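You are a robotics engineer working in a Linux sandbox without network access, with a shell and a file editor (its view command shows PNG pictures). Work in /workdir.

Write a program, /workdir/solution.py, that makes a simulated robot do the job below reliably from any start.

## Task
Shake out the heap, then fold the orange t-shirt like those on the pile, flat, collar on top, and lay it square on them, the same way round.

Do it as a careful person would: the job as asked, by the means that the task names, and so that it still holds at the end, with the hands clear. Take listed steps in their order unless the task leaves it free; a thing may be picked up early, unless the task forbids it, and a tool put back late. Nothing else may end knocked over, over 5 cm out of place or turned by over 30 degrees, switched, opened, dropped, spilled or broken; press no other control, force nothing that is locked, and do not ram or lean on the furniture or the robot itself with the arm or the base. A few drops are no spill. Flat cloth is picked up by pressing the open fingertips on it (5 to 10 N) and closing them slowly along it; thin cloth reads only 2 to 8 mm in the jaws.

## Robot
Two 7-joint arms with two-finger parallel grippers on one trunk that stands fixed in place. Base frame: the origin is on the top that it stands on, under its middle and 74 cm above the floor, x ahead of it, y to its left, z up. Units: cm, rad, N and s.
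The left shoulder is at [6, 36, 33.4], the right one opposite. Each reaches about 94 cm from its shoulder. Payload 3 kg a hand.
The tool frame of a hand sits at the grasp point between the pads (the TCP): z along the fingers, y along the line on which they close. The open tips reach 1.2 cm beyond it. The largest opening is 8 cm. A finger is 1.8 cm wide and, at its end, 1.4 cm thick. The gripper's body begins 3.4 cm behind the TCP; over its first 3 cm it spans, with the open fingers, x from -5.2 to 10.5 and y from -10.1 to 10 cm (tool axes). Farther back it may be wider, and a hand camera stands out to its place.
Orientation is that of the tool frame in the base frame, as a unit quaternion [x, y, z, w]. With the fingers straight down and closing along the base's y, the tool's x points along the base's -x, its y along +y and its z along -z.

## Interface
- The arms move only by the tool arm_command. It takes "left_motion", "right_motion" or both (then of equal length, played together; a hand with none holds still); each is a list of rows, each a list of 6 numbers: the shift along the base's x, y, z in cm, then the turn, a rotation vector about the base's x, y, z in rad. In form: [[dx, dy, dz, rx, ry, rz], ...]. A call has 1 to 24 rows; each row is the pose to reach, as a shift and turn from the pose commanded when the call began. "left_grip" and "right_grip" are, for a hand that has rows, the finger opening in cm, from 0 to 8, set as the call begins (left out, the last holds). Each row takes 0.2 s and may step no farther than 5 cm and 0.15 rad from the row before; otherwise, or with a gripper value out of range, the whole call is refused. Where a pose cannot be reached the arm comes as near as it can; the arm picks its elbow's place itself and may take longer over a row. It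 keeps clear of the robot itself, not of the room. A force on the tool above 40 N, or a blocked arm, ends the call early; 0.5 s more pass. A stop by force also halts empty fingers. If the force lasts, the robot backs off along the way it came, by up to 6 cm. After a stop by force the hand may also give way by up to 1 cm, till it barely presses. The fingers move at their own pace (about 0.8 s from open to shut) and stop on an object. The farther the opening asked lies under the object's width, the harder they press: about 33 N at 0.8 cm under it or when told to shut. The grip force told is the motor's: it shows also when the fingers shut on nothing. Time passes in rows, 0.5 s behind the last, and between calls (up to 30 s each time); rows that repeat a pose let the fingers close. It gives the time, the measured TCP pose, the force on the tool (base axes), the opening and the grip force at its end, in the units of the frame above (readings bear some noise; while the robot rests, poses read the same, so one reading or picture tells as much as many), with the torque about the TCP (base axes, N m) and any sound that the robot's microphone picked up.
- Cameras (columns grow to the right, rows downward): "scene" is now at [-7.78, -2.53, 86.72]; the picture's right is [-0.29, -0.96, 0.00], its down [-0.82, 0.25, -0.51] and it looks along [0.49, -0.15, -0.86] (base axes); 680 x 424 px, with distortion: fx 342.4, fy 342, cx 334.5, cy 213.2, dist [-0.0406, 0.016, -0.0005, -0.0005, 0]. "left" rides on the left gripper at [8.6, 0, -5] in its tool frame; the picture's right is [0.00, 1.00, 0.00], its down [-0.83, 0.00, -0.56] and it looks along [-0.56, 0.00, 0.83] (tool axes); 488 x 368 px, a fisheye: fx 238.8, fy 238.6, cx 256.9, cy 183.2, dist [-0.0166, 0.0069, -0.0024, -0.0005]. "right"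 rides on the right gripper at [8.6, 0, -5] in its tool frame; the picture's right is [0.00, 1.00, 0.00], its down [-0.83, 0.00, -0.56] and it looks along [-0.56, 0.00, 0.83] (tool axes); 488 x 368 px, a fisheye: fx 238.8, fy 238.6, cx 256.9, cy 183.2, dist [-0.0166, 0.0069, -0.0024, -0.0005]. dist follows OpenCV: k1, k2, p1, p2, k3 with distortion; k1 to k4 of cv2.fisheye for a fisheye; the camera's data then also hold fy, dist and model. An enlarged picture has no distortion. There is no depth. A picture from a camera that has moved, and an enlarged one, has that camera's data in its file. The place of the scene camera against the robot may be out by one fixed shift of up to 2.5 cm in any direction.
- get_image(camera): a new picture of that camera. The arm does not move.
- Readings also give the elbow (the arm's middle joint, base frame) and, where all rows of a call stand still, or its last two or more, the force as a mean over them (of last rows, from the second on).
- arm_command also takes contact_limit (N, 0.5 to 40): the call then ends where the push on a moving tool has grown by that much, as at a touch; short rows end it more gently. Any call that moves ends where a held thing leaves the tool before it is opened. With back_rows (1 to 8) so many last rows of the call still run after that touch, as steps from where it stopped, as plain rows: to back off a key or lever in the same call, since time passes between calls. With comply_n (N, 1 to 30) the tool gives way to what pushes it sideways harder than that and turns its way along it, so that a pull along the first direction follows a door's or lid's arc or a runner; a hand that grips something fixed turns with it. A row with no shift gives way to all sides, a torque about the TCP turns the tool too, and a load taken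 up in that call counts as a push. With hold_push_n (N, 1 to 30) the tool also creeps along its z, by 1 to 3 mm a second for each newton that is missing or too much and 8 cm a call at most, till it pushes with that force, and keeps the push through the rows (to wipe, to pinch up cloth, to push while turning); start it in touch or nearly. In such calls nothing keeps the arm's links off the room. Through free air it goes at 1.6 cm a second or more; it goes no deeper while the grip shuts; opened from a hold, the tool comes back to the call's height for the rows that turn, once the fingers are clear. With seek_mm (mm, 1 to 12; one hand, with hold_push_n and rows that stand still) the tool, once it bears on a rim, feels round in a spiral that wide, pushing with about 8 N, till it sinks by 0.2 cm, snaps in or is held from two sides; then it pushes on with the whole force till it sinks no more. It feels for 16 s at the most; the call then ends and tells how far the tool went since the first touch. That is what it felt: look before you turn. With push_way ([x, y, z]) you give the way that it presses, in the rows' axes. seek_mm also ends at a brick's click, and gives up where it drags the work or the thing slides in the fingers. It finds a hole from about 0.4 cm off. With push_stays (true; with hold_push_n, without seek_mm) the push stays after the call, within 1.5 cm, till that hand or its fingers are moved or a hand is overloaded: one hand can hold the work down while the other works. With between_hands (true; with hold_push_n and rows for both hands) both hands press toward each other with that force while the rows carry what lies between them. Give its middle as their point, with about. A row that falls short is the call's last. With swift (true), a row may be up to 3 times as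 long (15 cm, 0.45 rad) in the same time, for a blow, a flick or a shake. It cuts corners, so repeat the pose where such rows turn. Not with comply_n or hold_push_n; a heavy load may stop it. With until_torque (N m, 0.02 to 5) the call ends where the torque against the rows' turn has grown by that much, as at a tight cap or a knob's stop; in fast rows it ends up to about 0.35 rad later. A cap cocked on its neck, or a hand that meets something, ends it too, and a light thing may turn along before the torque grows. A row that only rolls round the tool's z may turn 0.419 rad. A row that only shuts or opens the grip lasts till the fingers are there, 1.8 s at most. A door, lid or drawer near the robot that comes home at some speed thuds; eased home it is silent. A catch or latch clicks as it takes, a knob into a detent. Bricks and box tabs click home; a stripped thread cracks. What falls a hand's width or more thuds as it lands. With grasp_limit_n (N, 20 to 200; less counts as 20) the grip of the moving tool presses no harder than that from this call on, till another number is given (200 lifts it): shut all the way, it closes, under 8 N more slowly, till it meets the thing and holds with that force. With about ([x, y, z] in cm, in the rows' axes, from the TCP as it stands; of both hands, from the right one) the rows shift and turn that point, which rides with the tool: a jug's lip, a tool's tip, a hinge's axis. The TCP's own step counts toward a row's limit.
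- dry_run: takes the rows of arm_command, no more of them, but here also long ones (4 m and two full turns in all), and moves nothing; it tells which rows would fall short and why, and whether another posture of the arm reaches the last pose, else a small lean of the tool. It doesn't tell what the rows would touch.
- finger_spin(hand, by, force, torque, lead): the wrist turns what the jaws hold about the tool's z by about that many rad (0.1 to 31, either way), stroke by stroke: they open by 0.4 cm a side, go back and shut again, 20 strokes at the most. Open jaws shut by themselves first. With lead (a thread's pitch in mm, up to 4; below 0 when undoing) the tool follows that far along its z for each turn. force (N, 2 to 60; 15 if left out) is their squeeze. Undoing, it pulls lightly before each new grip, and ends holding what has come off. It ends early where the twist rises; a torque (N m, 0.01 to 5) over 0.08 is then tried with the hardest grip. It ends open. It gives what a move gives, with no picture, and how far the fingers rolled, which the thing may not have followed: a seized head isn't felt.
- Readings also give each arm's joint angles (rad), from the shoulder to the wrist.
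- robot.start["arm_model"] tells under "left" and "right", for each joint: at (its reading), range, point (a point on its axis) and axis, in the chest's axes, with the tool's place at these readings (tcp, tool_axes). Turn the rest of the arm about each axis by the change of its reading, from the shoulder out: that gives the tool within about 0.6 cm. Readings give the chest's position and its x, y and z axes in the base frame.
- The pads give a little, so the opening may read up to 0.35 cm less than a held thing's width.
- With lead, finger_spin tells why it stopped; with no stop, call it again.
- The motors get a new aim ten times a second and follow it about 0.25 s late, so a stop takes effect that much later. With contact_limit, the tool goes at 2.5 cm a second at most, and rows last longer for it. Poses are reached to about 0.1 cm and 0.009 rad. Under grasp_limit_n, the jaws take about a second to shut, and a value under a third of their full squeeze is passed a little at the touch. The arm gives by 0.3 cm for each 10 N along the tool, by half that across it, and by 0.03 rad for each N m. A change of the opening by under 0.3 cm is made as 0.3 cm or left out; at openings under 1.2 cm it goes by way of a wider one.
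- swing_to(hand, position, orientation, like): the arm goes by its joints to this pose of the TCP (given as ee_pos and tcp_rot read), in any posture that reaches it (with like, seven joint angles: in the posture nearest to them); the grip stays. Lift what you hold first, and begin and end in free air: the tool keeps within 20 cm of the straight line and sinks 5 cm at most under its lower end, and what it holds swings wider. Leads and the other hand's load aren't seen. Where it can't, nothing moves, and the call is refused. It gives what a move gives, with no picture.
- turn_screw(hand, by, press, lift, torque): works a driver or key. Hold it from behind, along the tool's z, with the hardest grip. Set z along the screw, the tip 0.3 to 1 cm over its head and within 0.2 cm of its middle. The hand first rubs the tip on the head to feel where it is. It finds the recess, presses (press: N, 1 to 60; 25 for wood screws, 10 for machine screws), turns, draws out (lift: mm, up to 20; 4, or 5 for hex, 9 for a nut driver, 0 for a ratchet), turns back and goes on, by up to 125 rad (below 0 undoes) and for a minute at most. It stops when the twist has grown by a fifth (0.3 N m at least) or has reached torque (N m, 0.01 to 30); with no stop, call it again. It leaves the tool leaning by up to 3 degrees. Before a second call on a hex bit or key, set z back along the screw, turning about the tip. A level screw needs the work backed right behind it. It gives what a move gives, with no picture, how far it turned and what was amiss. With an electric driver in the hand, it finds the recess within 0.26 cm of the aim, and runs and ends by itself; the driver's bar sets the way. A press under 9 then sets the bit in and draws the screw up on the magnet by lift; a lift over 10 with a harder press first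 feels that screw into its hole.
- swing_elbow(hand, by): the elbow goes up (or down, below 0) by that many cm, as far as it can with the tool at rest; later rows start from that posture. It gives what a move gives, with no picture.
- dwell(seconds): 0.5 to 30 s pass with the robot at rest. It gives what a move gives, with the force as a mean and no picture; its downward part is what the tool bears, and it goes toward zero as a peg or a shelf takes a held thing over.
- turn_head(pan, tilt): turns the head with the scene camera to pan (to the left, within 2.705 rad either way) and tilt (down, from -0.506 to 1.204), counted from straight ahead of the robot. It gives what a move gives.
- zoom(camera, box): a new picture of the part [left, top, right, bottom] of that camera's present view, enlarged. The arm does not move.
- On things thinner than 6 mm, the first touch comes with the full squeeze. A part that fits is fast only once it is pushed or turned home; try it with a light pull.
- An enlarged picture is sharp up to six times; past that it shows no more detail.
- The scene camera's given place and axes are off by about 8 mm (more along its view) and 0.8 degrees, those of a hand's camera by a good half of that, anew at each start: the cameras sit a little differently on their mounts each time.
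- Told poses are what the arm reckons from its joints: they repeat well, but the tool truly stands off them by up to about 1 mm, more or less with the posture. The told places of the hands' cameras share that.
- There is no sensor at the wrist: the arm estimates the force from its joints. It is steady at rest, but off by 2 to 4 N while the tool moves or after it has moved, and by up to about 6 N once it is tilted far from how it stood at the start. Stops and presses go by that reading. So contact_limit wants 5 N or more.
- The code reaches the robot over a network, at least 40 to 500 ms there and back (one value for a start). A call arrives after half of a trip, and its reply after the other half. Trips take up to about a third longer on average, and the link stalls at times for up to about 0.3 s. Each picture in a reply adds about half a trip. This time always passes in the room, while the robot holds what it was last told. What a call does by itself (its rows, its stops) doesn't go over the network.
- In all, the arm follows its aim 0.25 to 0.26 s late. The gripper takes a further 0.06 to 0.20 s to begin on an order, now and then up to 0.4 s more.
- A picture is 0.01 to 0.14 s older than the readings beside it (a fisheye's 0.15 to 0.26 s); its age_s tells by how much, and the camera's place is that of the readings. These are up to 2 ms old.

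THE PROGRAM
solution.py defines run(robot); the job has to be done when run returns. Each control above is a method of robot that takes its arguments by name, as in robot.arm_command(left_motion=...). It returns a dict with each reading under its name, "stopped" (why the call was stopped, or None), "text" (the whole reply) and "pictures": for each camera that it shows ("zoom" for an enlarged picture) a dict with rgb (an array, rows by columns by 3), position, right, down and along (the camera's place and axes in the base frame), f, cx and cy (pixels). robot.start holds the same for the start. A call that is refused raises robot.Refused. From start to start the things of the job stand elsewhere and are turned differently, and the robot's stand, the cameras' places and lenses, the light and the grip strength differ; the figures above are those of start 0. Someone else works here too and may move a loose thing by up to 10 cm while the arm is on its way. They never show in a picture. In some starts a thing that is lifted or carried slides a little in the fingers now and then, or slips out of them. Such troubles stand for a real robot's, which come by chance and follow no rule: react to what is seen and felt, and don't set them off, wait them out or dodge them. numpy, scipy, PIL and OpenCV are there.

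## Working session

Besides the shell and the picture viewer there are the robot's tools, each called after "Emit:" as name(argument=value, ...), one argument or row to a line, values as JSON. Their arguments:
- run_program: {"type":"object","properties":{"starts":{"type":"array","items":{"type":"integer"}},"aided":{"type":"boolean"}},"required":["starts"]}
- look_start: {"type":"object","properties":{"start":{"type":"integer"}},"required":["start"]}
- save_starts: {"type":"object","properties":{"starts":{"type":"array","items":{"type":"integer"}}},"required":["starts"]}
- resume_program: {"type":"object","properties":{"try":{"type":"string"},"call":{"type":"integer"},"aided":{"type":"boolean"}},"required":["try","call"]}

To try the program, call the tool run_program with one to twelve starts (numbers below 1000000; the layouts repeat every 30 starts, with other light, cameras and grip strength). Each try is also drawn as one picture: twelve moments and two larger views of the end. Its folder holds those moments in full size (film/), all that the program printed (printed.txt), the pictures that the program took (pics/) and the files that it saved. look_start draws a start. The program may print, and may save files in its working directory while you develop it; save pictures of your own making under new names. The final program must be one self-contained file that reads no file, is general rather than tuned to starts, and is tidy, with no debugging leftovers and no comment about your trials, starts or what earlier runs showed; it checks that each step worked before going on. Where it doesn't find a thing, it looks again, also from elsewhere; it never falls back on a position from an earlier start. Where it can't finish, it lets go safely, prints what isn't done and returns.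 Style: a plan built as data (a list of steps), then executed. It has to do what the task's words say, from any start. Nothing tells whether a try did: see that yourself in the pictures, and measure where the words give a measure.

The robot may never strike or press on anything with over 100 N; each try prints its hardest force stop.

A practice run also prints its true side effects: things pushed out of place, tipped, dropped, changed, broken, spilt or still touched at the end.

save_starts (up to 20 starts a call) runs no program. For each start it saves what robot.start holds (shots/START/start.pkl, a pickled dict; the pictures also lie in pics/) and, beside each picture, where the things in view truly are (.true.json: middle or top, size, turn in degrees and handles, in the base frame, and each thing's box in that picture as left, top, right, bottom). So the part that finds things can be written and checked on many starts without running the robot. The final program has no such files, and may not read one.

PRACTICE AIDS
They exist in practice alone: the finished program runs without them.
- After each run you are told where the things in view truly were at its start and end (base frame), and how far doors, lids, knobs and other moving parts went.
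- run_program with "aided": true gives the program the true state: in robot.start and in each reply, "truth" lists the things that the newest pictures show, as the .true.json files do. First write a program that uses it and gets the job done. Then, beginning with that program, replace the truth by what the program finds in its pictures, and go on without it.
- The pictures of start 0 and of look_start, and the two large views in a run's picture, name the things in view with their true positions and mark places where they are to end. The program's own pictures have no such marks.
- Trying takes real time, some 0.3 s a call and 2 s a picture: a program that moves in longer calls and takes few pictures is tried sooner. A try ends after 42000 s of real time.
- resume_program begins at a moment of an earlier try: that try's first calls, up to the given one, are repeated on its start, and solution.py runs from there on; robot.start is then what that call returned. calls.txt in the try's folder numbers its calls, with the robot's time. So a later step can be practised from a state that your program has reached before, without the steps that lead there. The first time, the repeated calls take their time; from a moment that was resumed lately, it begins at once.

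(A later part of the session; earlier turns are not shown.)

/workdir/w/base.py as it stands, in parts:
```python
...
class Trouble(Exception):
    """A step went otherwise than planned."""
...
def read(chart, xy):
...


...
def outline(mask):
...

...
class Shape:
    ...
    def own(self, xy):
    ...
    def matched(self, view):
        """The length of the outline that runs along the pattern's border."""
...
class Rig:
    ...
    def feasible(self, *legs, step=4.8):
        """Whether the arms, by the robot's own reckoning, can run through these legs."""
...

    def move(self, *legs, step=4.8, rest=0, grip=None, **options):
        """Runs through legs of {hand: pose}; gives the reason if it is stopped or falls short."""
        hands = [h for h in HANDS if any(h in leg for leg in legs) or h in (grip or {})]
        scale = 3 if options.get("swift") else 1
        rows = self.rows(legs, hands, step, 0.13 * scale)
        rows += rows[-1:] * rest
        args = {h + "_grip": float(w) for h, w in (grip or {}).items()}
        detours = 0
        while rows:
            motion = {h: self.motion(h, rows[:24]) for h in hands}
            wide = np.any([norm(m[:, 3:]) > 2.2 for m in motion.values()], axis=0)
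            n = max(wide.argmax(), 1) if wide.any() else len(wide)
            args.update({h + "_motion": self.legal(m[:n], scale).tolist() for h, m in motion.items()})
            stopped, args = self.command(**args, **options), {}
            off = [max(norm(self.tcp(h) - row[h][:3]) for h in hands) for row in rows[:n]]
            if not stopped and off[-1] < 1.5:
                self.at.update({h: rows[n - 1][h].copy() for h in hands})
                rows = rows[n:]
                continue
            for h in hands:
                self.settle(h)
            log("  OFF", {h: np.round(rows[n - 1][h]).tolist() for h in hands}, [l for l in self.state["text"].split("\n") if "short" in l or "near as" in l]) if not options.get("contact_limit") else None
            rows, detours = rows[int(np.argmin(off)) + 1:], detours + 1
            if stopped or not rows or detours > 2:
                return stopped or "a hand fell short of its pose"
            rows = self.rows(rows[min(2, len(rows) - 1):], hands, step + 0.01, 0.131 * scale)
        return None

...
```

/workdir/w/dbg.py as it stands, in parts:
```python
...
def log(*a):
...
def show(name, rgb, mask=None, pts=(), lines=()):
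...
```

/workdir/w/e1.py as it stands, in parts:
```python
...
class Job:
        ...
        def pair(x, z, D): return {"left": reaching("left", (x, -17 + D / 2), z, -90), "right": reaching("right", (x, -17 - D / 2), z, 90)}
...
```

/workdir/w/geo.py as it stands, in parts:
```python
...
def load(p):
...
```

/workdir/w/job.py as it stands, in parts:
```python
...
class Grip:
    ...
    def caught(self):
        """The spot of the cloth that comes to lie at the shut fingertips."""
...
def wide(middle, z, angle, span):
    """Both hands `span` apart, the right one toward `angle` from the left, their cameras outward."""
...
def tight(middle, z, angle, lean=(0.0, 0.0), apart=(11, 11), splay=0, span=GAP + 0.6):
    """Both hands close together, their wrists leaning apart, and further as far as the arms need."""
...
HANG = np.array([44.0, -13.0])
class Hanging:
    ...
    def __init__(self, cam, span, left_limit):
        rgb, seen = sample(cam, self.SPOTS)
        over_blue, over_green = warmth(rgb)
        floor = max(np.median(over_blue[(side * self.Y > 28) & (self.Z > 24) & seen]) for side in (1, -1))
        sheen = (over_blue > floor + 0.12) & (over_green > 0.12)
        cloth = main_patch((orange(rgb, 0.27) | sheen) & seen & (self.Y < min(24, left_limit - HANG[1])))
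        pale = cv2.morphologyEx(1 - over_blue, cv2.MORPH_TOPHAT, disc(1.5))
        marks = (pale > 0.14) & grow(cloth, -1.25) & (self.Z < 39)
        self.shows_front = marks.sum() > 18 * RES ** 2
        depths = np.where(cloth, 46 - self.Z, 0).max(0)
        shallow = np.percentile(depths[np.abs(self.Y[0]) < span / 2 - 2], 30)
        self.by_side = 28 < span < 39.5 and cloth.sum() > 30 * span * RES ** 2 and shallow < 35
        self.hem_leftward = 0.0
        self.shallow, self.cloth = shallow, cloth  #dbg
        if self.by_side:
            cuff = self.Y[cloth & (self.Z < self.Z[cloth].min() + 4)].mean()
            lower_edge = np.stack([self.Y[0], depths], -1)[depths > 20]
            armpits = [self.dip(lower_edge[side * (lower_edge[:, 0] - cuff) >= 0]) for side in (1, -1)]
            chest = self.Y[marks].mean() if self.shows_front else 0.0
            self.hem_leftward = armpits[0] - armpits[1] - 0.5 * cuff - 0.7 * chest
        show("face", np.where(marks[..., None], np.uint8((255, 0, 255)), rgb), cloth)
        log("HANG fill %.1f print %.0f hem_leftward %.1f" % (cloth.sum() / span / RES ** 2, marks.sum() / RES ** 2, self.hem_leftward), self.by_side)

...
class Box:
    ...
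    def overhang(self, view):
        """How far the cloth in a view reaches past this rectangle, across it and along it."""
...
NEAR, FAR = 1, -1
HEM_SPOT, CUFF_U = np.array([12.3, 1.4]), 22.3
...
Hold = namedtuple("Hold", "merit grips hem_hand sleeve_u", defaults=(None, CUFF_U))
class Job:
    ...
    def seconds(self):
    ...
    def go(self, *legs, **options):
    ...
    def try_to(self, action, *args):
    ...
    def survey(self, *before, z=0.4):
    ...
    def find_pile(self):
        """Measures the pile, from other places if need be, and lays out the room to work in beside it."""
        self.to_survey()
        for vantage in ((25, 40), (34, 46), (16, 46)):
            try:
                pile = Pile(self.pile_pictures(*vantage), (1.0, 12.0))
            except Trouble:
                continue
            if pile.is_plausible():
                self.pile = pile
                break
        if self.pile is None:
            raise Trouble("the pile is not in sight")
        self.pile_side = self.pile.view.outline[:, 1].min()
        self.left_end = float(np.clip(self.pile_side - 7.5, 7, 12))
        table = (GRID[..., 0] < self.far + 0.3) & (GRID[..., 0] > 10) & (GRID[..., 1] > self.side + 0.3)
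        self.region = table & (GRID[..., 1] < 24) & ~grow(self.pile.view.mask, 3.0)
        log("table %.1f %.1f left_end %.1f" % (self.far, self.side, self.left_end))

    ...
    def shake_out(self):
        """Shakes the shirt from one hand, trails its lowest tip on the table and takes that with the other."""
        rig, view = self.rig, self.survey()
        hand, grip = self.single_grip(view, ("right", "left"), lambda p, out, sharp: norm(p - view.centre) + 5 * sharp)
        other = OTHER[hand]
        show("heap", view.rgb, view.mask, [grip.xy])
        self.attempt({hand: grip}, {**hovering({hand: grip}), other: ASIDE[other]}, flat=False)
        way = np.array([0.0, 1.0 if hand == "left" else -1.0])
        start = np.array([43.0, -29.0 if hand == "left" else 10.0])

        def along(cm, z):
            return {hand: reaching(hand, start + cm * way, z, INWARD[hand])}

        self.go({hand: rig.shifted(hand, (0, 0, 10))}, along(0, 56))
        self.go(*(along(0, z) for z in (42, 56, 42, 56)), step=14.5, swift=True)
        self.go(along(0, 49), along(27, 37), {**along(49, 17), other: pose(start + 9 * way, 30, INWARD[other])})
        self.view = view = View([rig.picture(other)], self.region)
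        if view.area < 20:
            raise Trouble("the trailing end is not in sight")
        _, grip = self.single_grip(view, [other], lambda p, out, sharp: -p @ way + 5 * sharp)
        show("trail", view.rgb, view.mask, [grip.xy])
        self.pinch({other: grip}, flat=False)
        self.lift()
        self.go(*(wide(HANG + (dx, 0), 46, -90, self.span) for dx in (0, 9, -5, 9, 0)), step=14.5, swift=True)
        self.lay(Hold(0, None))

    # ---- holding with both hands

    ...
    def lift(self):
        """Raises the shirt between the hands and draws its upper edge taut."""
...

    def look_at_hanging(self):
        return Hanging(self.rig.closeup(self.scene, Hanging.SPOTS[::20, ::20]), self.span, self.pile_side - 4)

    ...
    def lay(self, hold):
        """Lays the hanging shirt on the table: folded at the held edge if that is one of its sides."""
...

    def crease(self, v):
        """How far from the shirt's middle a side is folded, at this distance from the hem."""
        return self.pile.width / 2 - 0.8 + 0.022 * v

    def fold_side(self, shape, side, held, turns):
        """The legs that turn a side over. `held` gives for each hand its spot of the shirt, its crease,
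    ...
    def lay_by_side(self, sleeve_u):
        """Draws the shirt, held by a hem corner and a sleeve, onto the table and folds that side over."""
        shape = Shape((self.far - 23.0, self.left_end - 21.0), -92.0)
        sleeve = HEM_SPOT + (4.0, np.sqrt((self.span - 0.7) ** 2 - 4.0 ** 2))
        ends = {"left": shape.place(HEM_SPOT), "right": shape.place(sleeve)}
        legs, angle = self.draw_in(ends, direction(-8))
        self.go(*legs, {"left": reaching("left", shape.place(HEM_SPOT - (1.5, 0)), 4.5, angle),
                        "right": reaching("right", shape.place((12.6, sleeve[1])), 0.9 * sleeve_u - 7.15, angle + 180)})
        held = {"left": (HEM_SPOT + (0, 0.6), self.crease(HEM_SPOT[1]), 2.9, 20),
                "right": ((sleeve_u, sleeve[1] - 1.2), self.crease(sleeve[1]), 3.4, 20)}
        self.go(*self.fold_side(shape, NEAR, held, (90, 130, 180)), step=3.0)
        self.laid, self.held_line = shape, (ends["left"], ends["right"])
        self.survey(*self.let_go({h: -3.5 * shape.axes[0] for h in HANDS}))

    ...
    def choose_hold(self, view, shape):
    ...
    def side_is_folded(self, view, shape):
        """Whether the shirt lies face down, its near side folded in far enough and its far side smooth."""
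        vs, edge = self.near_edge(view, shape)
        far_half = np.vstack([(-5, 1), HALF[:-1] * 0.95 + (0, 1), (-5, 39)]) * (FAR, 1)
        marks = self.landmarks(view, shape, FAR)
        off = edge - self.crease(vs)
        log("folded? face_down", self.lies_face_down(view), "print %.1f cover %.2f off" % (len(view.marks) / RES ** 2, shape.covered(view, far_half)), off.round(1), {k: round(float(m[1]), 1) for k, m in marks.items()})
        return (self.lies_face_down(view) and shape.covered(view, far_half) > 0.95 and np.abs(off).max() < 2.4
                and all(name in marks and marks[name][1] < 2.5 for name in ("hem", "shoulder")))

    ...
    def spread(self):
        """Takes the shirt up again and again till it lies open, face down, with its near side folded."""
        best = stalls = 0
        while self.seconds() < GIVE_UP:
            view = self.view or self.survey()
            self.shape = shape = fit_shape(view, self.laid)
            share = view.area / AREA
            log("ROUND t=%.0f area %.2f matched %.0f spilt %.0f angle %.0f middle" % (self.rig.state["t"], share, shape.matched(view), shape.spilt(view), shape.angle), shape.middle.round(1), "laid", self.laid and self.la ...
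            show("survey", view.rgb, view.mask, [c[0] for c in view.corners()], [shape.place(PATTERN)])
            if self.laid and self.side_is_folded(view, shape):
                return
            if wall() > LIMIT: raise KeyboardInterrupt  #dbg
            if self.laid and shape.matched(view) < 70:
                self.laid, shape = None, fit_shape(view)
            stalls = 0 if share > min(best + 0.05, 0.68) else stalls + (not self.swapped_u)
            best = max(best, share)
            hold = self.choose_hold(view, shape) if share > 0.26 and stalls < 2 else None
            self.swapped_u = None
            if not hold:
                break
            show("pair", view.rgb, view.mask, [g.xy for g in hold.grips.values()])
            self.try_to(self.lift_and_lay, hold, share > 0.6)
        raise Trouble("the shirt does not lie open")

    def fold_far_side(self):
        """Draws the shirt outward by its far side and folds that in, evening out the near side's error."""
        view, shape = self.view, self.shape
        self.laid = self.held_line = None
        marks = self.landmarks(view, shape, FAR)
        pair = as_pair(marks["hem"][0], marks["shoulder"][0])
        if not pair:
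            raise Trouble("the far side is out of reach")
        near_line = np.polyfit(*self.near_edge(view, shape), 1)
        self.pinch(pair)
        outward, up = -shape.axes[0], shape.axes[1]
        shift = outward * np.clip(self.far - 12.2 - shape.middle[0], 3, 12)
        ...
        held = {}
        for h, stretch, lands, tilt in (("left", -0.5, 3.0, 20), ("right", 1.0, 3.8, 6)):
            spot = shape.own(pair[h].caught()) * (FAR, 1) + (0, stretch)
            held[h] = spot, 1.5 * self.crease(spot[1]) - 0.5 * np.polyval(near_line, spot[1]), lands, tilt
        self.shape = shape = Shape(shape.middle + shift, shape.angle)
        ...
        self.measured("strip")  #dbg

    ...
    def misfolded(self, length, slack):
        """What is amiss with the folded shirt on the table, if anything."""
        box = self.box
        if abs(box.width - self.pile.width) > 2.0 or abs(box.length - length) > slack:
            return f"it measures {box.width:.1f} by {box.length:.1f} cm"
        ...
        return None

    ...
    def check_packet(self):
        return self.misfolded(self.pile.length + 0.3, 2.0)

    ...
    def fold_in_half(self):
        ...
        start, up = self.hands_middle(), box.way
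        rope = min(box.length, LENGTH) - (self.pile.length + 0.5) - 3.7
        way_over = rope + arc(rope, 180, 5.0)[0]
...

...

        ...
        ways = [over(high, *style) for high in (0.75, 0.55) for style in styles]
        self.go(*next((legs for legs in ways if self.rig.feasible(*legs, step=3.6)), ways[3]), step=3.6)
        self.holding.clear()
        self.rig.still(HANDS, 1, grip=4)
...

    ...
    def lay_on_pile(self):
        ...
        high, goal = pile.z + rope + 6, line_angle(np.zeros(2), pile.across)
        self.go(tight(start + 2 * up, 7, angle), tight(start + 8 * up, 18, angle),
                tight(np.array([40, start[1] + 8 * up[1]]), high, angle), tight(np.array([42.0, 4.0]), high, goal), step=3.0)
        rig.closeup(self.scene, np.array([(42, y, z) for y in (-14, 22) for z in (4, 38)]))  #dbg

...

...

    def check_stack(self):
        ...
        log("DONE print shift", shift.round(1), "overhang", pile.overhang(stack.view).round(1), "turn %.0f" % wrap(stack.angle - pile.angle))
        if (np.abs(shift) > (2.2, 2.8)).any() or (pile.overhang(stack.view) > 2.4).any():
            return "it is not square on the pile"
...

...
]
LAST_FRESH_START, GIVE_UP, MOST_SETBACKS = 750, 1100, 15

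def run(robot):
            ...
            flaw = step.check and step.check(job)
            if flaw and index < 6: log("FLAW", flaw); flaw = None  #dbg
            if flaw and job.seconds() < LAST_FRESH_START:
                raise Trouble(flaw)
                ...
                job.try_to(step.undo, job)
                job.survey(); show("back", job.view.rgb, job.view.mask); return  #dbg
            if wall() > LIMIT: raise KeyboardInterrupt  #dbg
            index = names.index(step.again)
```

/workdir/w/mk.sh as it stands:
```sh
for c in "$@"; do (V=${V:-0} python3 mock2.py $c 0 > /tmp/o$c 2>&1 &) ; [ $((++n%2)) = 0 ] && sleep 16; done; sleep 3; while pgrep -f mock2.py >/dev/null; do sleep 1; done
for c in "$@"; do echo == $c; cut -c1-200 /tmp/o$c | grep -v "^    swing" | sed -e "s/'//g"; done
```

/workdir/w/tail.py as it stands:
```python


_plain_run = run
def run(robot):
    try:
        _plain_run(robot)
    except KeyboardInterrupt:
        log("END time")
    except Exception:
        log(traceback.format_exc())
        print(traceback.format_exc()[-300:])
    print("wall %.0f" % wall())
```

```bash
cd /workdir/w; python3 - <<'E'
j=open('job.py').read()
def rep(s,a,c):
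    assert s.count(a)==1,(s.count(a),a); return s.replace(a,c)
j=rep(j,"shallow < 35","shallow < 37.5")
j=rep(j,"- 0.7 * chest","- 2.0 * chest")
# creases
j=rep(j,'''    def crease(self, v):
        """How far from the shirt's middle a side is folded, at this distance from the hem."""
        return self.pile.width / 2 - 0.8 + 0.022 * v

''','')
j=rep(j,'''        held = {"left": (HEM_SPOT + (0, 0.6), self.crease(HEM_SPOT[1]), 2.9, 20),
                "right": ((sleeve_u, sleeve[1] - 1.2), self.crease(sleeve[1]), 3.4, 20)}''','''        held = {"left": (HEM_SPOT + (0, 0.6), self.crease - 0.5, 2.9, 20),
                "right": ((sleeve_u, sleeve[1] - 1.2), self.crease + 0.85, 3.4, 20)}''')
j=rep(j,"off = edge - self.crease(vs)","off = edge - self.crease")
j=rep(j,"np.abs(off).max() < 2.4","np.abs(off).max() < 2.2")
j=rep(j,'''        for h, stretch, lands, tilt in (("left", -0.5, 3.0, 20), ("right", 1.0, 3.8, 6)):
            spot = shape.own(pair[h].caught()) * (FAR, 1) + (0, stretch)
            held[h] = spot, 1.5 * self.crease(spot[1]) - 0.5 * np.polyval(near_line, spot[1]), lands, tilt''','''        for h, stretch, creep, lands, tilt in (("left", -0.5, -0.3, 3.0, 20), ("right", 1.0, 1.5, 3.8, 6)):
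            spot = shape.own(pair[h].caught()) * (FAR, 1) + (0, stretch)
            held[h] = spot, self.crease + creep - 0.5 * (np.polyval(near_line, spot[1]) - self.crease), lands, tilt''')
j=rep(j,'''        self.pile_side = self.pile.view.outline[:, 1].min()
''','''        self.crease, self.pile_side = self.pile.width / 2, self.pile.view.outline[:, 1].min()
''')
j=rep(j,"if abs(box.width - self.pile.width) > 2.0 or","if abs(box.width - self.pile.width - 0.3) > 1.9 or")
j=rep(j,"self.misfolded(self.pile.length + 0.3, 2.0)","self.misfolded(self.pile.length + 1.2, 1.8)")
j=rep(j,"(self.pile.length + 0.5) - 3.7","(self.pile.length + 1.2) - 3.7")
# transfer
j=rep(j,'''        self.go(tight(start + 2 * up, 7, angle), tight(start + 8 * up, 18, angle),
                tight(np.array([40, start[1] + 8 * up[1]]), high, angle), tight(np.array([42.0, 4.0]), high, goal), step=3.0)
''','''        turning = np.linspace((40, start[1] + 8 * up[1], angle), (42, 4, goal), 8)
        self.go(tight(start + 2 * up, 7, angle), tight(start + 8 * up, 18, angle),
                *(tight(p[:2], high, p[2]) for p in turning), step=3.4)
''')
j=rep(j,"if (np.abs(shift) > (2.2, 2.8)).any() or (pile.overhang(stack.view) > 2.4).any():","if (np.abs(shift) > (2.2, 5.5)).any() or (pile.overhang(stack.view) > (2.3, 2.8)).any():")
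# spread
j=rep(j,'''        best = stalls = 0
        while self.seconds() < GIVE_UP:
''','''        for rounds in range(13):
''')
j=rep(j,'''            stalls = 0 if share > min(best + 0.05, 0.68) else stalls + (not self.swapped_u)
            best = max(best, share)
            hold = self.choose_hold(view, shape) if share > 0.26 and stalls < 2 else None
''','''            hopeful = share > 0.26 and (rounds < 7 or self.swapped_u or shape.matched(view) > 75)
            hold = self.choose_hold(view, shape) if hopeful and self.seconds() < GIVE_UP else None
''')
j=rep(j,'''        self.go(*(wide(HANG + (dx, 0), 46, -90, self.span) for dx in (0, 9, -5, 9, 0)), step=14.5, swift=True)
        self.lay(Hold(0, None))
''','''        self.flick()
        self.lay(Hold(0, None))
''')
j=rep(j,'''    def look_at_hanging(self):''','''    def flick(self):
        self.go(*(wide(HANG + (dx, 0), 46, -90, self.span) for dx in (0, 9, -5, 9, 0)), step=14.5, swift=True)

    def look_at_hanging(self):''')
j=rep(j,'''        self.lift()
        self.lay(hold)
''','''        self.lift()
        if self.span < 30:
            self.flick()
        self.lay(hold)
''')
open('job.py','w').write(j)
E
python3 t34.py; cat mock2.py
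```

```text
other 16 side: [-18, 57] shallow 31
   odd: [(57, '10:36', 31), (-18, '22:31', 25)]
L 62 side: [-7, -6, -1, -1, 1, 3, 4, 5, 5, 6, 6, 7, 7, 7, 8, 8, 8, 8, 8, 8, 8, 9, 9, 9, 10, 11, 11, 11, 12, 12, 13, 13, 16, 22, 22, 24, 24, 26, 27, 27, 28, 28, 29, 29, 30, 30, 30, 31, 31, 33, 34, 35, 36, 37, 37] shallow 39
   odd: [(None, '3:21', 21), (None, '7:26', 21), (None, '16:38', 38), (None, '16:43', 32), (None, '19:16', 27), (-6, '19:47', 32), (None, '20:27', 39), (-7, '22:11', 31), (None, '22:42', 25)]
HH 8 side: [0] shallow 40
   odd: [(0, '18:11', 33)]
R 16 side: [-29, -19, -16, -15, -14, -12, -9, -9, -8, -5, -3, 3] shallow 37
   odd: [(None, '3:32', 24), (None, '3:37', 21), (-5, '7:16', 29), (None, '7:21', 26), (3, '11:16', 26), (None, '16:16', 29), (-3, '20:42', 29)]
top 10 side: [-5, 0, 1] shallow 37
   odd: [(-5, '14:21', 30), (0, '17:11', 33), (1, '21:24', 36)]
import sys,pickle,numpy as np,os
from scipy.spatial.transform import Rotation as Rot
sys.path.insert(0,'/workdir/w')
import kin
np.set_printoptions(precision=1,suppress=True,linewidth=190)
UP=float(os.environ.get('UP',0)); VERB=int(os.environ.get('V',0))
def segd(a,b,c,d):
    t=np.linspace(0,1,12)[:,None]; return np.linalg.norm((a+(b-a)*t)[:,None]-(c+(d-c)*t),axis=-1).min()
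def parts(h,q):
    P,Q,pts,axs=kin.fk(h,q,True)
    return dict(upper=(pts[1],pts[2]),fore=(pts[3],pts[4]),wrist=(pts[4],P-20.7*Q[:,2]),hand=(P-27*Q[:,2],P-8*Q[:,2]))
def clear(q):
    L,R=parts('left',q['left']),parts('right',q['right'])
    return min((segd(*a,*b),k+'-'+l) for k,a in L.items() for l,b in R.items() if (k,l)!=('hand','hand'))
class R:
    class Refused(Exception):pass
    def __init__(s,i):
        s.start=pickle.load(open(f'/workdir/shots/{i}/start.pkl','rb')); s.s=dict(s.start); s.q={h:np.array(s.s[h+'_joint angles']) for h in('left','right')}
    def get_image(s,camera):
        c=dict(s.start['pictures'][camera])
        if camera!='scene':
            Q=Rot.from_quat(s.s[camera+'_tcp_rot'])
            c['position']=np.array(s.s[camera+'_ee_pos'])+Q.apply([8.6,0,-5]); c['right']=Q.apply([0,1,0]); c['down']=Q.apply([-.83,0,-.5578]); c['along']=Q.apply([-.5578,0,.83])
        return {'pictures':{camera:c}}
    def zoom(s,**k): return {'pictures':{'zoom':s.start['pictures']['scene']}}
    def dry_run(s,**k):
        q=dict(s.q); bad=False
        for h in q:
            for row in k.get(h+'_motion',[]):
                q[h],e=kin.ik(h,np.array(s.s[h+'_ee_pos'])+row[:3],Rot.from_rotvec(row[3:])*Rot.from_quat(s.s[h+'_tcp_rot']),q[h]); bad|=e>.5
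        return {'text':'would fall short' if bad else 'ok'}
    def turn_head(s,**k): return s.s
    def note(s,h):
        P,Q,pts,_=kin.fk(h,s.q[h],True)
        s.s[h+'_ee_pos']=P.round(2).tolist(); s.s[h+'_tcp_rot']=Rot.from_matrix(Q).as_quat().tolist(); s.s[h+'_elbow']=pts[3]; s.s[h+'_joint angles']=s.q[h]
    def swing_to(s,hand,position,orientation,like):
        s.s=dict(s.s); old=s.q[hand]; s.q[hand],e=kin.ik(hand,np.array(position),Rot.from_quat(orientation),like); s.note(hand)
        if VERB: print('    swing',hand,old,'->',s.q[hand],round(e,1))
        s.s['t']+=1.5
        return s.s
    def arm_command(s,**k):
        s.s=dict(s.s); hs=[h for h in('left','right') if h+'_motion' in k]; n=len(k[hs[0]+'_motion'])
        W={h:dict(e=0,el=99,q3=0,q5=0) for h in hs}; C=(99,'')
        for i in range(n):
            for h in hs:
                row=np.array(k[h+'_motion'][i]); last=np.array(k[h+'_motion'][i-1]) if i else np.zeros(6)
                for t in(.5,1):
                    r=last+(row-last)*t
                    s.q[h],e=kin.ik(h,np.array(s.s[h+'_ee_pos'])+r[:3],Rot.from_rotvec(r[3:])*Rot.from_quat(s.s[h+'_tcp_rot']),s.q[h])
                w=W[h]; w['e']=max(w['e'],e); w['el']=min(w['el'],kin.fk(h,s.q[h],True)[2][3][0]); w['q3']=max(w['q3'],abs(s.q[h][2])); w['q5']=max(w['q5'],abs(s.q[h][4]))
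            C=min(C,clear(s.q))
        for h in hs: s.note(h)
        s.s['t']+=n*.2+.8; s.s['stopped']=None; s.s['text']=''
        bad=any(w['e']>.3 or w['el']<-13.5 or w['q3']>1 for w in W.values()) or C[0]<13
        if (bad or VERB) and n>3:
            import inspect
            print('  %s t=%.0f'%('BAD' if bad else 'ok ',s.s['t']),[f.function for f in inspect.stack() if f.function not in('arm_command','command','move','go','run','_plain_run','try_to','lift_and_lay','<module>','spread')][::-1],*['%s%s q3 %.1f(%.1f) q5 %.1f e %.1f el %.0f |'%(h[0],np.round(s.s[h+'_ee_pos']),s.q[h][2],w['q3'],w['q5'],w['e'],w['el']) for h,w in W.items()],'%.0f %s'%C)
        return s.s
d='/tmp/mk%s'%sys.argv[1]; os.makedirs(d,exist_ok=True); os.chdir(d); os.system('rm -f *.png')
exec(''.join(open('/workdir/w/'+f+'.py').read() for f in('dbg','base','job','tail','fake')))
SHORT=not os.environ.get('LONG')
_run0=run
rb=R(int(sys.argv[2]) if len(sys.argv)>2 else 0)
f=Fake(rb,UP,int(sys.argv[1]))
_Fake=Fake; Fake=lambda *a:f
run(rb,0,int(sys.argv[1]))
print('\n'.join(l[:170] for l in _LOG if l.split()[0] in('END','TROUBLE','PLACE','Traceback','DONE','FLAW','FAR')))
```

```bash
cd /workdir/w; python3 - <<'E'
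j=open('job.py').read()
def rep(s,a,c):
    assert s.count(a)==1,(s.count(a),a); return s.replace(a,c)
j=rep(j,"for rounds in range(13):","for rounds in itertools.count():")
j=rep(j,'''            hopeful = share > 0.26 and (rounds < 7 or self.swapped_u or shape.matched(view) > 75)
''','''            hopeful = share > 0.26 and rounds < (13 if self.swapped_u or shape.matched(view) > 75 else 7)
''')
j=rep(j,'''            if not hold:
                break
            show("pair", view.rgb, view.mask, [g.xy for g in hold.grips.values()])
            self.try_to(self.lift_and_lay, hold, share > 0.6)
        raise Trouble("the shirt does not lie open")
''','''            if not hold:
                raise Trouble("the shirt does not lie open")
            show("pair", view.rgb, view.mask, [g.xy for g in hold.grips.values()])
            self.try_to(self.lift_and_lay, hold, share > 0.6)
''')
j=rep(j,'''            if flaw and index < 6: log("FLAW", flaw); flaw = None  #dbg
''','')
j=rep(j,'''                job.survey(); show("back", job.view.rgb, job.view.mask); return  #dbg
''','')
j=rep(j,"= 750, 1100, 15","= 1000, 1500, 15")
open('job.py','w').write(j)
E
cat fake.py
```

```text
SHORT = True

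# test harness: scripted cloth drawn into the hand cameras' pictures; the arms move 9 cm higher than told
import inspect
class Fake:
    def __init__(s, robot, up=9.0, case=None):
        s.r, s.up, s.Refused = robot, up, robot.Refused
        s.w = {h: 8.0 for h in HANDS}
        s.start = s.fix(robot.start)
        s.case = int(abs(robot.start["left_ee_pos"][0]) * 100) % 12 if case is None else case
        log("CASE", s.case)
        s.polys = [np.array([(31, -26), (35, -5), (48, -13), (48, -26)], float)]
        s.sides = 0; s.real_pile = False
    def fix(s, st):
        st = dict(st)
        for h in HANDS:
            p = list(st[h + "_ee_pos"]); p[2] -= s.up; st[h + "_ee_pos"] = p; st[h + "_width"] = s.w[h]
        return st
    def turn_head(s, **k): return s.r.turn_head(**k)
    def zoom(s, **k): return s.r.zoom(**k)
    def swing_to(s, **k):
        k["position"][2] += s.up
        return s.fix(s.r.swing_to(**k))
    def dry_run(s, **k):
        return s.r.dry_run(**k)
    def arm_command(s, **k):
        k.pop("hold_push_n", None)
        for h in HANDS:
            if h + "_grip" in k: s.w[h] = max(0.4, k[h + "_grip"])
        if k.pop("contact_limit", None):
            j = s.job; span = norm(j.rig.tcp("left") - j.rig.tcp("right")); want = 49 if len(s.polys[0]) < 8 else 35.5
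            n = int(np.clip((want - span) / 2, 1, 12))
            for h in HANDS: k[h + "_motion"] = k[h + "_motion"][:n]
        up0 = s.up
        return s.fix(s.r.arm_command(**k))
    def get_image(s, camera):
        r = s.r.get_image(camera=camera)
        if camera == "scene" or (s.real_pile and "pile_pictures" in [f.function for f in inspect.stack()]): return r
        cam = dict(r["pictures"][camera]); cam["position"] = np.array(cam["position"]) - (0, 0, s.up)
        names = [f.function for f in inspect.stack()]
        j = s.job
        if "pinch" not in names and "pile_pictures" not in names and camera in ("left", "right"):
            if "shake_out" in names and j.holding:
                h = sorted(j.holding)[0]; p = j.rig.tcp(h)[:2]; g = -1 if h == "left" else 1
                s.polys = [p + np.array([(-6, 5 * g), (-7, 28 * g), (1, 36 * g), (7, 29 * g), (6, 5 * g)])]
            elif "lay_flat" in names:
                L, R = j.held_line; c = s.case % 6
                a, b = [(HEM * (-1, 1), SLEEVE), (SLEEVE * (-1, 1), HEM), (SLEEVE, SLEEVE * (-1, 1)), (HEM * (-1, 1), HEM), (HEM * (-1, 1), SLEEVE), (SLEEVE * (-1, 1), HEM)][c]
                ang = heading(R - L) - heading(b - a) + 90
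                sh = Shape((0, 0), ang); sh.middle = (L + R) / 2 - sh.place((a + b) / 2)
                P = sh.place(PATTERN); n = unit([-(R - L)[1], (R - L)[0]]); d = (P - L) @ n
                dense = np.vstack([np.linspace(P[i - 1], P[i], 20) for i in range(len(P))]); d = (dense - L) @ n
                s.polys = [dense - np.minimum(d + 2, 0)[:, None] * n]
            elif "lay_to_swap" in names:
                R, L = j.held_line
                s.polys = [np.array([L + (1, 1.5), L + (-5, -6), L + (2, -25), L + (0, -25), R + (4, -22), R + (3, -8), R + (-1, 1.5), (L + R) / 2 - (0, 3)])]
            elif "lay_by_side" in names:
                P = PATTERN.copy(); P[:, 0] = np.minimum(P[:, 0], 8.8)
                s.polys = [j.laid.place(P)]; s.sh = j.laid
                s.sides += 1
            elif "fold_far_side" in names:
                s.sh = j.shape
                s.polys = [s.sh.place([(-9, 0), (9, 0), (9, 42), (-9, 42)])]
            elif "fold_in_half" in names:
                s.polys = [s.sh.place([(-9, 18), (9, 18), (9, 40), (-9, 40)])]
            elif "take_back" in names:
                s.polys = []
        im = np.full(MAP_SHAPE + (3,), (190, 170, 140), np.uint8)
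        im[(GRID[..., 0] < 55.3) & (GRID[..., 1] > -42.6)] = (120, 130, 135)
        pile = Shape([(29, 26), (39, 37), (29, 37), (39, 26), (29.5, 36), (29, 31)][s.case // 2], [-22, -25, -24, 24, 15, 24][s.case // 2])
        if not s.real_pile: im[paint(pile.place([(-9, 10), (9, 10), (9, 32), (-9, 32)]))] = (210, 100, 40)
        if not s.real_pile: im[paint(pile.place([(-5, 24), (5, 24), (5, 27), (-5, 27)]))] = (230, 220, 210)
        for P in s.polys: im[paint(P)] = (210, 100, 40)
        U, V = np.meshgrid(np.arange(488), np.arange(368)); a = (U - cam["cx"]) / cam["f"]; b = (V - cam["cy"]) / cam["fy"]
        td = np.hypot(a, b) + 1e-9; t = td * (1 + 0.012 * td ** 2)
        D = (np.sin(t) * a / td)[..., None] * cam["right"] + (np.sin(t) * b / td)[..., None] * cam["down"] + np.cos(t)[..., None] * cam["along"]
        z = 5.0 if "pile_pictures" in names else 0.4
        k = (z - cam["position"][2]) / np.minimum(D[..., 2], -0.05)
        px = to_pixels(cam["position"][:2] + k[..., None] * D[..., :2]).astype(np.float32)
        cam["rgb"] = cv2.remap(im, px[..., 0], px[..., 1], cv2.INTER_LINEAR, borderValue=(100, 100, 100))
        return {"pictures": {camera: cam}}
_run, _Job = run, Job
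def run(robot, up=0.7, case=None):
    global Job
    if up:
        r = Rig(robot)
        r.move({"left": pose((45, 20), 30, -90), "right": pose((40, -19), 14, 0)}, grip={"right": 7})
        r.move({"right": pose((40, -19), 4, 0)}); r.still(["right"], 8, hold_push_n=7); r.still(["right"], 1, grip=0, hold_push_n=7)
        r.move({"right": pose((45, -25), 50, 0)}, {"right": pose((75, -40), 40, 0, (25, 0))}, {"right": pose((75, -40), 15, 0, (25, 0))}); r.still(["right"], 3, grip=8)
        r.move({"right": pose((75, -40), 35, 0, (25, 0))}, {"right": pose((45, -40), 35, 0)})
        class S: pass
        w = S(); w.start = r.state; w.Refused = robot.Refused
        for n in ("turn_head", "zoom", "swing_to", "arm_command", "get_image", "dry_run"): setattr(w, n, getattr(robot, n))
        case = int(abs(robot.start["left_ee_pos"][0]) * 100) % 12
        robot = w
    f = Fake(robot, up, case); f.real_pile = up > 0
    class Job(_Job):
        def __init__(s, robot):
            _Job.__init__(s, robot); f.job = s
        def shake_out(s):
            if not SHORT: return _Job.shake_out(s)
            if f.case % 2:
                s.laid = Shape((32.5, s.left_end - 21), -90.)
                P = PATTERN.copy(); P[:, 0] = np.minimum(P[:, 0], 12.8)
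                f.polys = [s.laid.place(P)]
            else:
                f.polys = [Shape((33.5, s.left_end - 21), 103.).place(PATTERN)]
        def look_at_hanging(s):
            class H: by_side = s.span < 39; shows_front = True; hem_leftward = 0.0
            return H
        def final_picture(s, stack): pass
    PLAN[2] = PLAN[2]._replace(action=Job.shake_out)
    if f.case % 3 == 0: PLAN[6] = PLAN[6]._replace(check=lambda j: j.check_stack() or 'test')
    _run(f)
```

```bash
cd /workdir/w; sed -i "/PLAN\[6\] = PLAN\[6\]/d" fake.py; sed -i "s/    _run(f)/    for i in (4, 5, 6): PLAN[i] = PLAN[i]._replace(check=None)\n    _run(f)/" fake.py; time bash mk.sh 0 3 4 7 8 11
```

```text
== 0
  BAD t=35 [attempt, pinch] l[50.  1. 14.] q3 -0.1(0.1) q5 0.1 e 0.0 el 5 | r[23.  1. 14.] q3 1.5(1.5) q5 0.6 e 0.0 el -13 | 17 fore-hand
  BAD t=58 [lay, lay_by_side] l[22.  6.  4.] q3 -0.0(0.1) q5 0.1 e 0.0 el 9 | r[ 20. -31.  11.] q3 -0.5(0.5) q5 0.2 e 0.4 el -0 | 33 hand-wrist
  BAD t=89 [fold_in_half, take_end, pinch, catch] l[51.  3.  2.] q3 -0.1(0.1) q5 0.3 e 0.0 el 24 | r[37.  4.  2.] q3 0.0(0.1) q5 0.8 e 0.0 el 18 | 12 fore-hand
  BAD t=95 [fold_in_half] l[ 50. -23.   5.] q3 0.0(0.1) q5 0.3 e 0.0 el 24 | r[ 35. -23.   5.] q3 0.0(0.2) q5 1.2 e 0.0 el 12 | 12 fore-hand
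  BAD t=100 [fold_in_half, survey, to_survey] l[51.  4. 19.] q3 -0.2(0.2) q5 0.3 e 0.0 el 17 | r[ 36. -20.  19.] q3 -0.2(0.2) q5 1.1 e 0.0 el 3 | 10 fore-hand
  BAD t=124 [lay_on_pile] l[45.  9. 34.] q3 -0.2(0.2) q5 0.3 e 0.0 el 8 | r[38. -4. 34.] q3 -0.3(0.3) q5 1.4 e 0.0 el -11 | 10 fore-hand
  BAD t=141 [lay_on_pile] l[46. 40. 30.] q3 -0.5(0.5) q5 0.5 e 0.0 el 1 | r[ 42. -55.  30.] q3 -1.0(1.0) q5 1.1 e 0.0 el -5 | 21 wrist-hand
wall 11
FAR {left: ([12.4, 1.2], 9.3), right: ([19.6, 33.1], 11.0)} [ 43.2 -16.1] -92.0 [0.  8.5]
PLACE -1.0 45
== 3
  BAD t=60 [fold_in_half, take_end, pinch, catch] l[51. 10.  2.] q3 0.1(0.1) q5 0.2 e 0.0 el 25 | r[37. 11.  2.] q3 -0.0(0.0) q5 0.6 e 0.0 el 18 | 12 fore-hand
  BAD t=66 [fold_in_half] l[ 50. -20.   5.] q3 0.1(0.1) q5 0.2 e 0.0 el 25 | r[ 35. -19.   5.] q3 -0.3(0.3) q5 1.2 e 0.0 el 13 | 12 fore-hand
  BAD t=70 [fold_in_half, survey, to_survey] l[51.  4. 19.] q3 -0.0(0.1) q5 0.1 e 0.0 el 18 | r[ 35. -20.  19.] q3 -0.4(0.4) q5 1.2 e 0.0 el 4 | 11 fore-hand
wall 9
FAR {left: ([12.4, 1.2], 9.2), right: ([19.6, 33.1], 10.9)} [43.3 -9.4] -92.0 [0.  8.5]
PLACE -1.0 45
== 4
  BAD t=35 [attempt, pinch] l[50.  1. 14.] q3 -0.1(0.1) q5 0.1 e 0.0 el 5 | r[23.  1. 14.] q3 1.5(1.5) q5 0.6 e 0.0 el -13 | 17 fore-hand
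  BAD t=91 [fold_in_half, take_end, pinch, catch] l[51. 10.  2.] q3 0.1(0.1) q5 0.2 e 0.0 el 25 | r[37. 11.  2.] q3 -0.0(0.0) q5 0.6 e 0.0 el 18 | 12 fore-hand
  BAD t=97 [fold_in_half] l[ 50. -19.   5.] q3 0.1(0.1) q5 0.2 e 0.0 el 25 | r[ 35. -19.   5.] q3 -0.3(0.3) q5 1.4 e 0.0 el 13 | 12 fore-hand
  BAD t=101 [fold_in_half, survey, to_survey] l[51.  4. 19.] q3 -0.0(0.1) q5 0.1 e 0.0 el 18 | r[ 35. -20.  19.] q3 -0.4(0.4) q5 1.2 e 0.0 el 4 | 11 fore-hand
wall 11
FAR {left: ([12.4, 1.2], 9.3), right: ([19.6, 33.1], 11.0)} [43.3 -9.4] -92.0 [0.  8.5]
PLACE -1.0 45
== 7
  BAD t=57 [fold_in_half, take_end, pinch, catch] l[51.  3.  2.] q3 -0.1(0.1) q5 0.3 e 0.0 el 24 | r[37.  4.  2.] q3 0.0(0.1) q5 0.8 e 0.0 el 18 | 12 fore-hand
  BAD t=64 [fold_in_half] l[ 50. -23.   5.] q3 0.0(0.1) q5 0.3 e 0.0 el 24 | r[ 35. -23.   5.] q3 0.0(0.2) q5 1.2 e 0.0 el 12 | 12 fore-hand
  BAD t=68 [fold_in_half, survey, to_survey] l[51.  4. 19.] q3 -0.2(0.2) q5 0.3 e 0.0 el 17 | r[ 36. -20.  19.] q3 -0.2(0.2) q5 1.1 e 0.0 el 3 | 10 fore-hand
  BAD t=93 [lay_on_pile] l[44.  1. 34.] q3 -0.2(0.2) q5 0.3 e 0.0 el 10 | r[ 39. -13.  34.] q3 -0.4(0.4) q5 1.4 e 0.0 el -12 | 10 fore-hand
  BAD t=111 [lay_on_pile] l[46. 40. 30.] q3 -0.6(0.9) q5 0.7 e 0.0 el 1 | r[ 42. -55.  30.] q3 -1.1(1.1) q5 0.9 e 0.0 el -6 | 22 fore-hand
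wall 9
FAR {left: ([12.4, 1.2], 9.3), right: ([19.6, 33.1], 11.0)} [ 43.2 -16.4] -92.0 [0.  8.5]
PLACE -1.0 45
== 8
  BAD t=35 [attempt, pinch] l[50.  1. 14.] q3 -0.1(0.1) q5 0.1 e 0.0 el 5 | r[23.  1. 14.] q3 1.5(1.5) q5 0.6 e 0.0 el -13 | 17 fore-hand
  BAD t=91 [fold_in_half, take_end, pinch, catch] l[51. 10.  2.] q3 0.1(0.1) q5 0.2 e 0.0 el 25 | r[37. 11.  2.] q3 -0.0(0.0) q5 0.6 e 0.0 el 18 | 12 fore-hand
  BAD t=98 [fold_in_half] l[ 50. -20.   5.] q3 0.1(0.1) q5 0.2 e 0.0 el 25 | r[ 35. -19.   5.] q3 -0.3(0.3) q5 1.2 e 0.0 el 13 | 12 fore-hand
  BAD t=101 [fold_in_half, survey, to_survey] l[51.  4. 19.] q3 -0.0(0.1) q5 0.1 e 0.0 el 18 | r[ 35. -20.  19.] q3 -0.4(0.4) q5 1.1 e 0.0 el 4 | 11 fore-hand
  BAD t=133 [lay_on_pile] l[16. 40. 32.] q3 -0.6(0.7) q5 0.1 e 0.0 el -17 | r[19. 26. 32.] q3 -0.3(0.4) q5 0.8 e 0.0 el 13 | 22 wrist-hand
  BAD t=137 [lay_on_pile] l[37. 46.  9.] q3 -0.9(1.1) q5 0.4 e 0.0 el -17 | r[40. 31.  9.] q3 -0.4(0.4) q5 0.8 e 0.0 el 13 | 18 fore-hand
  BAD t=144 [lay_on_pile] l[46. 40. 30.] q3 -0.6(1.1) q5 0.5 e 0.0 el 1 | r[ 42. -55.  30.] q3 -1.1(1.1) q5 0.9 e 0.0 el -6 | 20 fore-hand
wall 11
FAR {left: ([12.4, 1.2], 9.2), right: ([19.6, 33.1], 10.9)} [43.3 -9.4] -92.0 [0.  8.5]
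PLACE -1.0 45
== 11
  BAD t=56 [fold_in_half, take_end, pinch] l[51.  8. 11.] q3 -0.2(0.2) q5 0.3 e 0.0 el 19 | r[37.  9. 11.] q3 0.1(0.1) q5 0.5 e 0.0 el 11 | 12 fore-hand
  BAD t=58 [fold_in_half, take_end, pinch, catch] l[51.  8.  2.] q3 -0.1(0.2) q5 0.4 e 0.0 el 24 | r[37.  9.  2.] q3 -0.0(0.1) q5 0.6 e 0.0 el 18 | 11 fore-hand
  BAD t=64 [fold_in_half] l[ 50. -21.   5.] q3 -0.0(0.2) q5 0.3 e 0.0 el 24 | r[ 35. -21.   5.] q3 -0.2(0.2) q5 1.2 e 0.0 el 13 | 11 fore-hand
  BAD t=69 [fold_in_half, survey, to_survey] l[51.  4. 19.] q3 -0.3(0.3) q5 0.3 e 0.0 el 17 | r[ 35. -20.  19.] q3 -0.3(0.3) q5 1.1 e 0.0 el 4 | 9 fore-hand
  BAD t=105 [lay_on_pile] l[35. 42.  9.] q3 -1.0(1.1) q5 0.5 e 0.0 el -3 | r[41. 28.  9.] q3 -0.5(0.5) q5 0.8 e 0.0 el 12 | 20 fore-hand
  BAD t=111 [lay_on_pile] l[46. 40. 30.] q3 -0.7(1.1) q5 0.6 e 0.0 el 1 | r[ 42. -55.  30.] q3 -1.1(1.1) q5 0.9 e 0.0 el -6 | 21 fore-hand
wall 9
FAR {left: ([12.4, 1.2], 9.3), right: ([19.6, 33.1], 11.1)} [ 43.3 -11.1] -92.0 [0.  8.5]
PLACE -1.0 45
real	0m51.078s
user	0m0.046s
sys	0m0.014s
```

```bash
cd /workdir/w; python3 - <<'E'
j=open('job.py').read()
def rep(s,a,c):
    assert s.count(a)==1,(s.count(a),a); return s.replace(a,c)
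j=rep(j,'''        self.go(tight(start + 2 * up, 7, angle), tight(start + 8 * up, 18, angle),
                *(tight(p[:2], high, p[2]) for p in turning), step=3.4)
''','''        ways = [[tight(start + 2 * up, 7, angle), tight(start + 8 * up, 18, angle, apart=apart),
                 *(tight(p[:2], high, p[2], apart=apart) for p in turning)] for apart in ((11, 11), (20, 11), (26, 16))]
        self.go(*rig.first_feasible(ways, ways[1], 3.4), step=3.4)
''')
j=rep(j,'''        self.go(*next((legs for legs in ways if self.rig.feasible(*legs, step=3.6)), ways[3]), step=3.6)
''','''        self.go(*self.rig.first_feasible(ways, ways[3], 3.6), step=3.6)
''')
open('job.py','w').write(j)
b=open('base.py').read()
b=rep(b,'''    def move(self, *legs''','''    def first_feasible(self, ways, otherwise, step=4.8):
        return next((legs for legs in ways if self.feasible(*legs, step=step)), otherwise)

    def move(self, *legs''')
open('base.py','w').write(b)
E
cd ..; ls shots | wc -l; python3 - <<'E'
import json,glob
out=[]
for s in range(30):
    for f in glob.glob(f'/workdir/shots/{s}/pics/*.true.json'):
        T=json.load(open(f)); T=T if isinstance(T,list) else T.get('things',T)
        b=[t for t in T if t['name']=='shirt board']
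        if b: out.append((s,b[0]['centre'][:2],b[0]['yaw']-90)); break
    else: out.append((s,None))
print(out)
E
for s in 12 13 14 17 18; do sed -n '/^PLACE/,/^pile/p' runs/018_start$s/log.txt | grep "  t=" | head -3 | cut -c1-170; done
```

```text
30
[(0, None), (1, None), (2, None), (3, None), (4, None), (5, None), (6, None), (7, None), (8, None), (9, None), (10, None), (11, None), (12, None), (13, None), (14, None), (15, None), (16, None), (17, None), (18, None), (19, None), (20, None), (21, None), (22, None), (23, None), (24, None), (25, None), (26, None), (27, None), (28, None), (29, None)]
  t=291.4 l (20.1 45.8 30.6) w0.59 F(-1 2 2) e-7 q(-0.2 -0.6 -0.1 2.7 -0.2 1.8 -2.0) r (17.8 31.2 30.8) w0.50 F(1 0 -1) e10 q(1.5 0.5 -0.3 1.6 1.0 1.3 -0.7) 95s  
  t=295.8 l (40.1 42.6 8.4) w0.59 F(-2 0 2) e24 q(0.0 0.3 -0.2 2.4 0.0 1.2 -1.9) r (37.7 28.0 8.4) w0.50 F(-1 2 0) e20 q(1.2 1.0 -0.3 1.3 1.1 1.3 -1.0) 202s  
  t=297.2 l (40.1 42.6 8.4) w4.51 F(-0 1 1) e24 q(0.0 0.3 -0.2 2.4 0.0 1.2 -1.9) r (37.7 27.9 8.3) w4.51 F(-0 0 1) e20 q(1.2 1.0 -0.3 1.3 1.1 1.3 -1.0) 56s {'left_grip': 
  t=207.1 l (21.1 39.5 30.4) w0.62 F(4 -4 -2) e-7 q(-0.2 -0.7 -0.1 2.8 -0.0 1.8 -1.7) r (22.1 24.8 30.4) w0.74 F(1 3 0) e14 q(1.2 0.4 -0.1 1.7 0.8 1.4 -0.8) 95s  
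  t=210.9 l (41.8 40.8 7.9) w0.62 F(2 -4 -2) e25 q(-0.1 0.4 -0.1 2.3 0.1 1.2 -1.8) r (42.5 26.1 7.9) w0.74 F(1 1 2) e24 q(1.0 1.1 -0.2 1.0 0.8 1.4 -1.0) 171s  
  t=212.1 l (41.9 40.8 7.9) w4.52 F(3 -1 -1) e25 q(-0.1 0.4 -0.1 2.3 0.1 1.2 -1.8) r (42.6 25.9 7.9) w4.52 F(0 0 1) e24 q(1.0 1.1 -0.2 1.1 0.8 1.4 -1.0) 43s {'left_grip':
  t=387.8 l (28.4 43.0 28.9) w0.62 F(0 -2 -2) e3 q(-0.5 -0.4 0.2 2.6 -0.0 1.7 -1.9) r (27.4 28.3 29.0) w0.67 F(2 3 -1) e17 q(1.1 0.6 -0.1 1.5 0.8 1.4 -0.8) 67s  
  t=391.7 l (49.2 41.8 7.2) w0.64 F(-1 -2 -0) e28 q(-0.3 0.5 0.2 2.1 -0.2 1.3 -1.6) r (48.1 27.1 7.3) w0.69 F(-3 3 4) e27 q(0.9 1.2 -0.1 0.9 0.8 1.3 -1.0) 112s  
  t=393.8 l (49.1 41.8 7.1) w4.53 F(0 1 -3) e28 q(-0.3 0.5 0.2 2.1 -0.2 1.3 -1.6) r (48.0 27.2 7.4) w4.46 F(-0 -0 -1) e27 q(0.9 1.2 -0.1 0.9 0.8 1.3 -1.0) 61s {'left_grip
  t=400.5 l (20.0 36.4 30.7) w0.67 F(2 -2 -0) e-9 q(0.1 -0.7 -0.2 2.8 -0.0 1.9 -1.7) r (17.5 21.7 30.9) w0.67 F(0 0 -1) e11 q(1.3 0.2 -0.2 2.0 0.9 1.2 -0.7) 80s  
  t=404.4 l (40.2 32.7 7.9) w0.67 F(-1 -1 0) e24 q(0.2 0.3 -0.1 2.4 0.1 1.2 -1.8) r (37.6 18.2 7.8) w0.67 F(-1 -0 -0) e20 q(1.1 0.7 -0.3 1.7 1.0 1.2 -1.1) 147s  
  t=406.5 l (40.2 32.8 8.0) w4.48 F(-0 1 -0) e24 q(0.2 0.3 -0.1 2.4 0.1 1.2 -1.8) r (37.6 18.2 7.8) w4.48 F(-2 -2 -0) e20 q(1.1 0.7 -0.3 1.7 1.0 1.2 -1.1) 69s {'left_grip
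  t=489.4 l (20.6 38.0 29.5) w0.50 F(2 -0 -2) e-6 q(-0.5 -0.7 0.1 2.8 0.2 1.8 -1.8) r (24.0 23.6 29.5) w0.72 F(1 4 -1) e16 q(1.2 0.5 -0.1 1.6 0.7 1.6 -0.9) 63s  
  t=493.4 l (40.6 42.7 7.6) w0.50 F(-1 -1 0) e23 q(-0.4 0.4 0.2 2.4 0.1 1.1 -1.7) r (43.9 28.3 7.7) w0.76 F(-2 2 3) e22 q(1.1 1.1 -0.3 1.0 0.7 1.3 -1.1) 70s  
  t=494.9 l (40.6 42.7 7.6) w4.50 F(-1 0 -0) e23 q(-0.4 0.4 0.2 2.4 0.1 1.1 -1.7) r (43.9 28.3 7.5) w4.54 F(-2 1 0) e22 q(1.1 1.1 -0.3 1.0 0.7 1.3 -1.1) 20s {'left_grip':
```

```bash
cd /workdir/w; sed -i 's/^LIMIT = .*/LIMIT = 12500/' dbg.py; bash mk.sh 0 3 | grep -v BAD; cp job.py job_b5.py; cp base.py base_b5.py; cat dbg.py base.py job.py tail.py > ../solution.py; python3 -m pyflakes ../solution.py 2>/dev/null | head
```

```text
== 0
wall 12
FAR {left: ([12.4, 1.2], 9.3), right: ([19.6, 33.1], 11.0)} [ 43.2 -16.1] -92.0 [0.  8.5]
PLACE -1.0 45
== 3
wall 10
FAR {left: ([12.4, 1.2], 9.2), right: ([19.6, 33.1], 10.9)} [43.3 -9.4] -92.0 [0.  8.5]
PLACE -1.0 45
```

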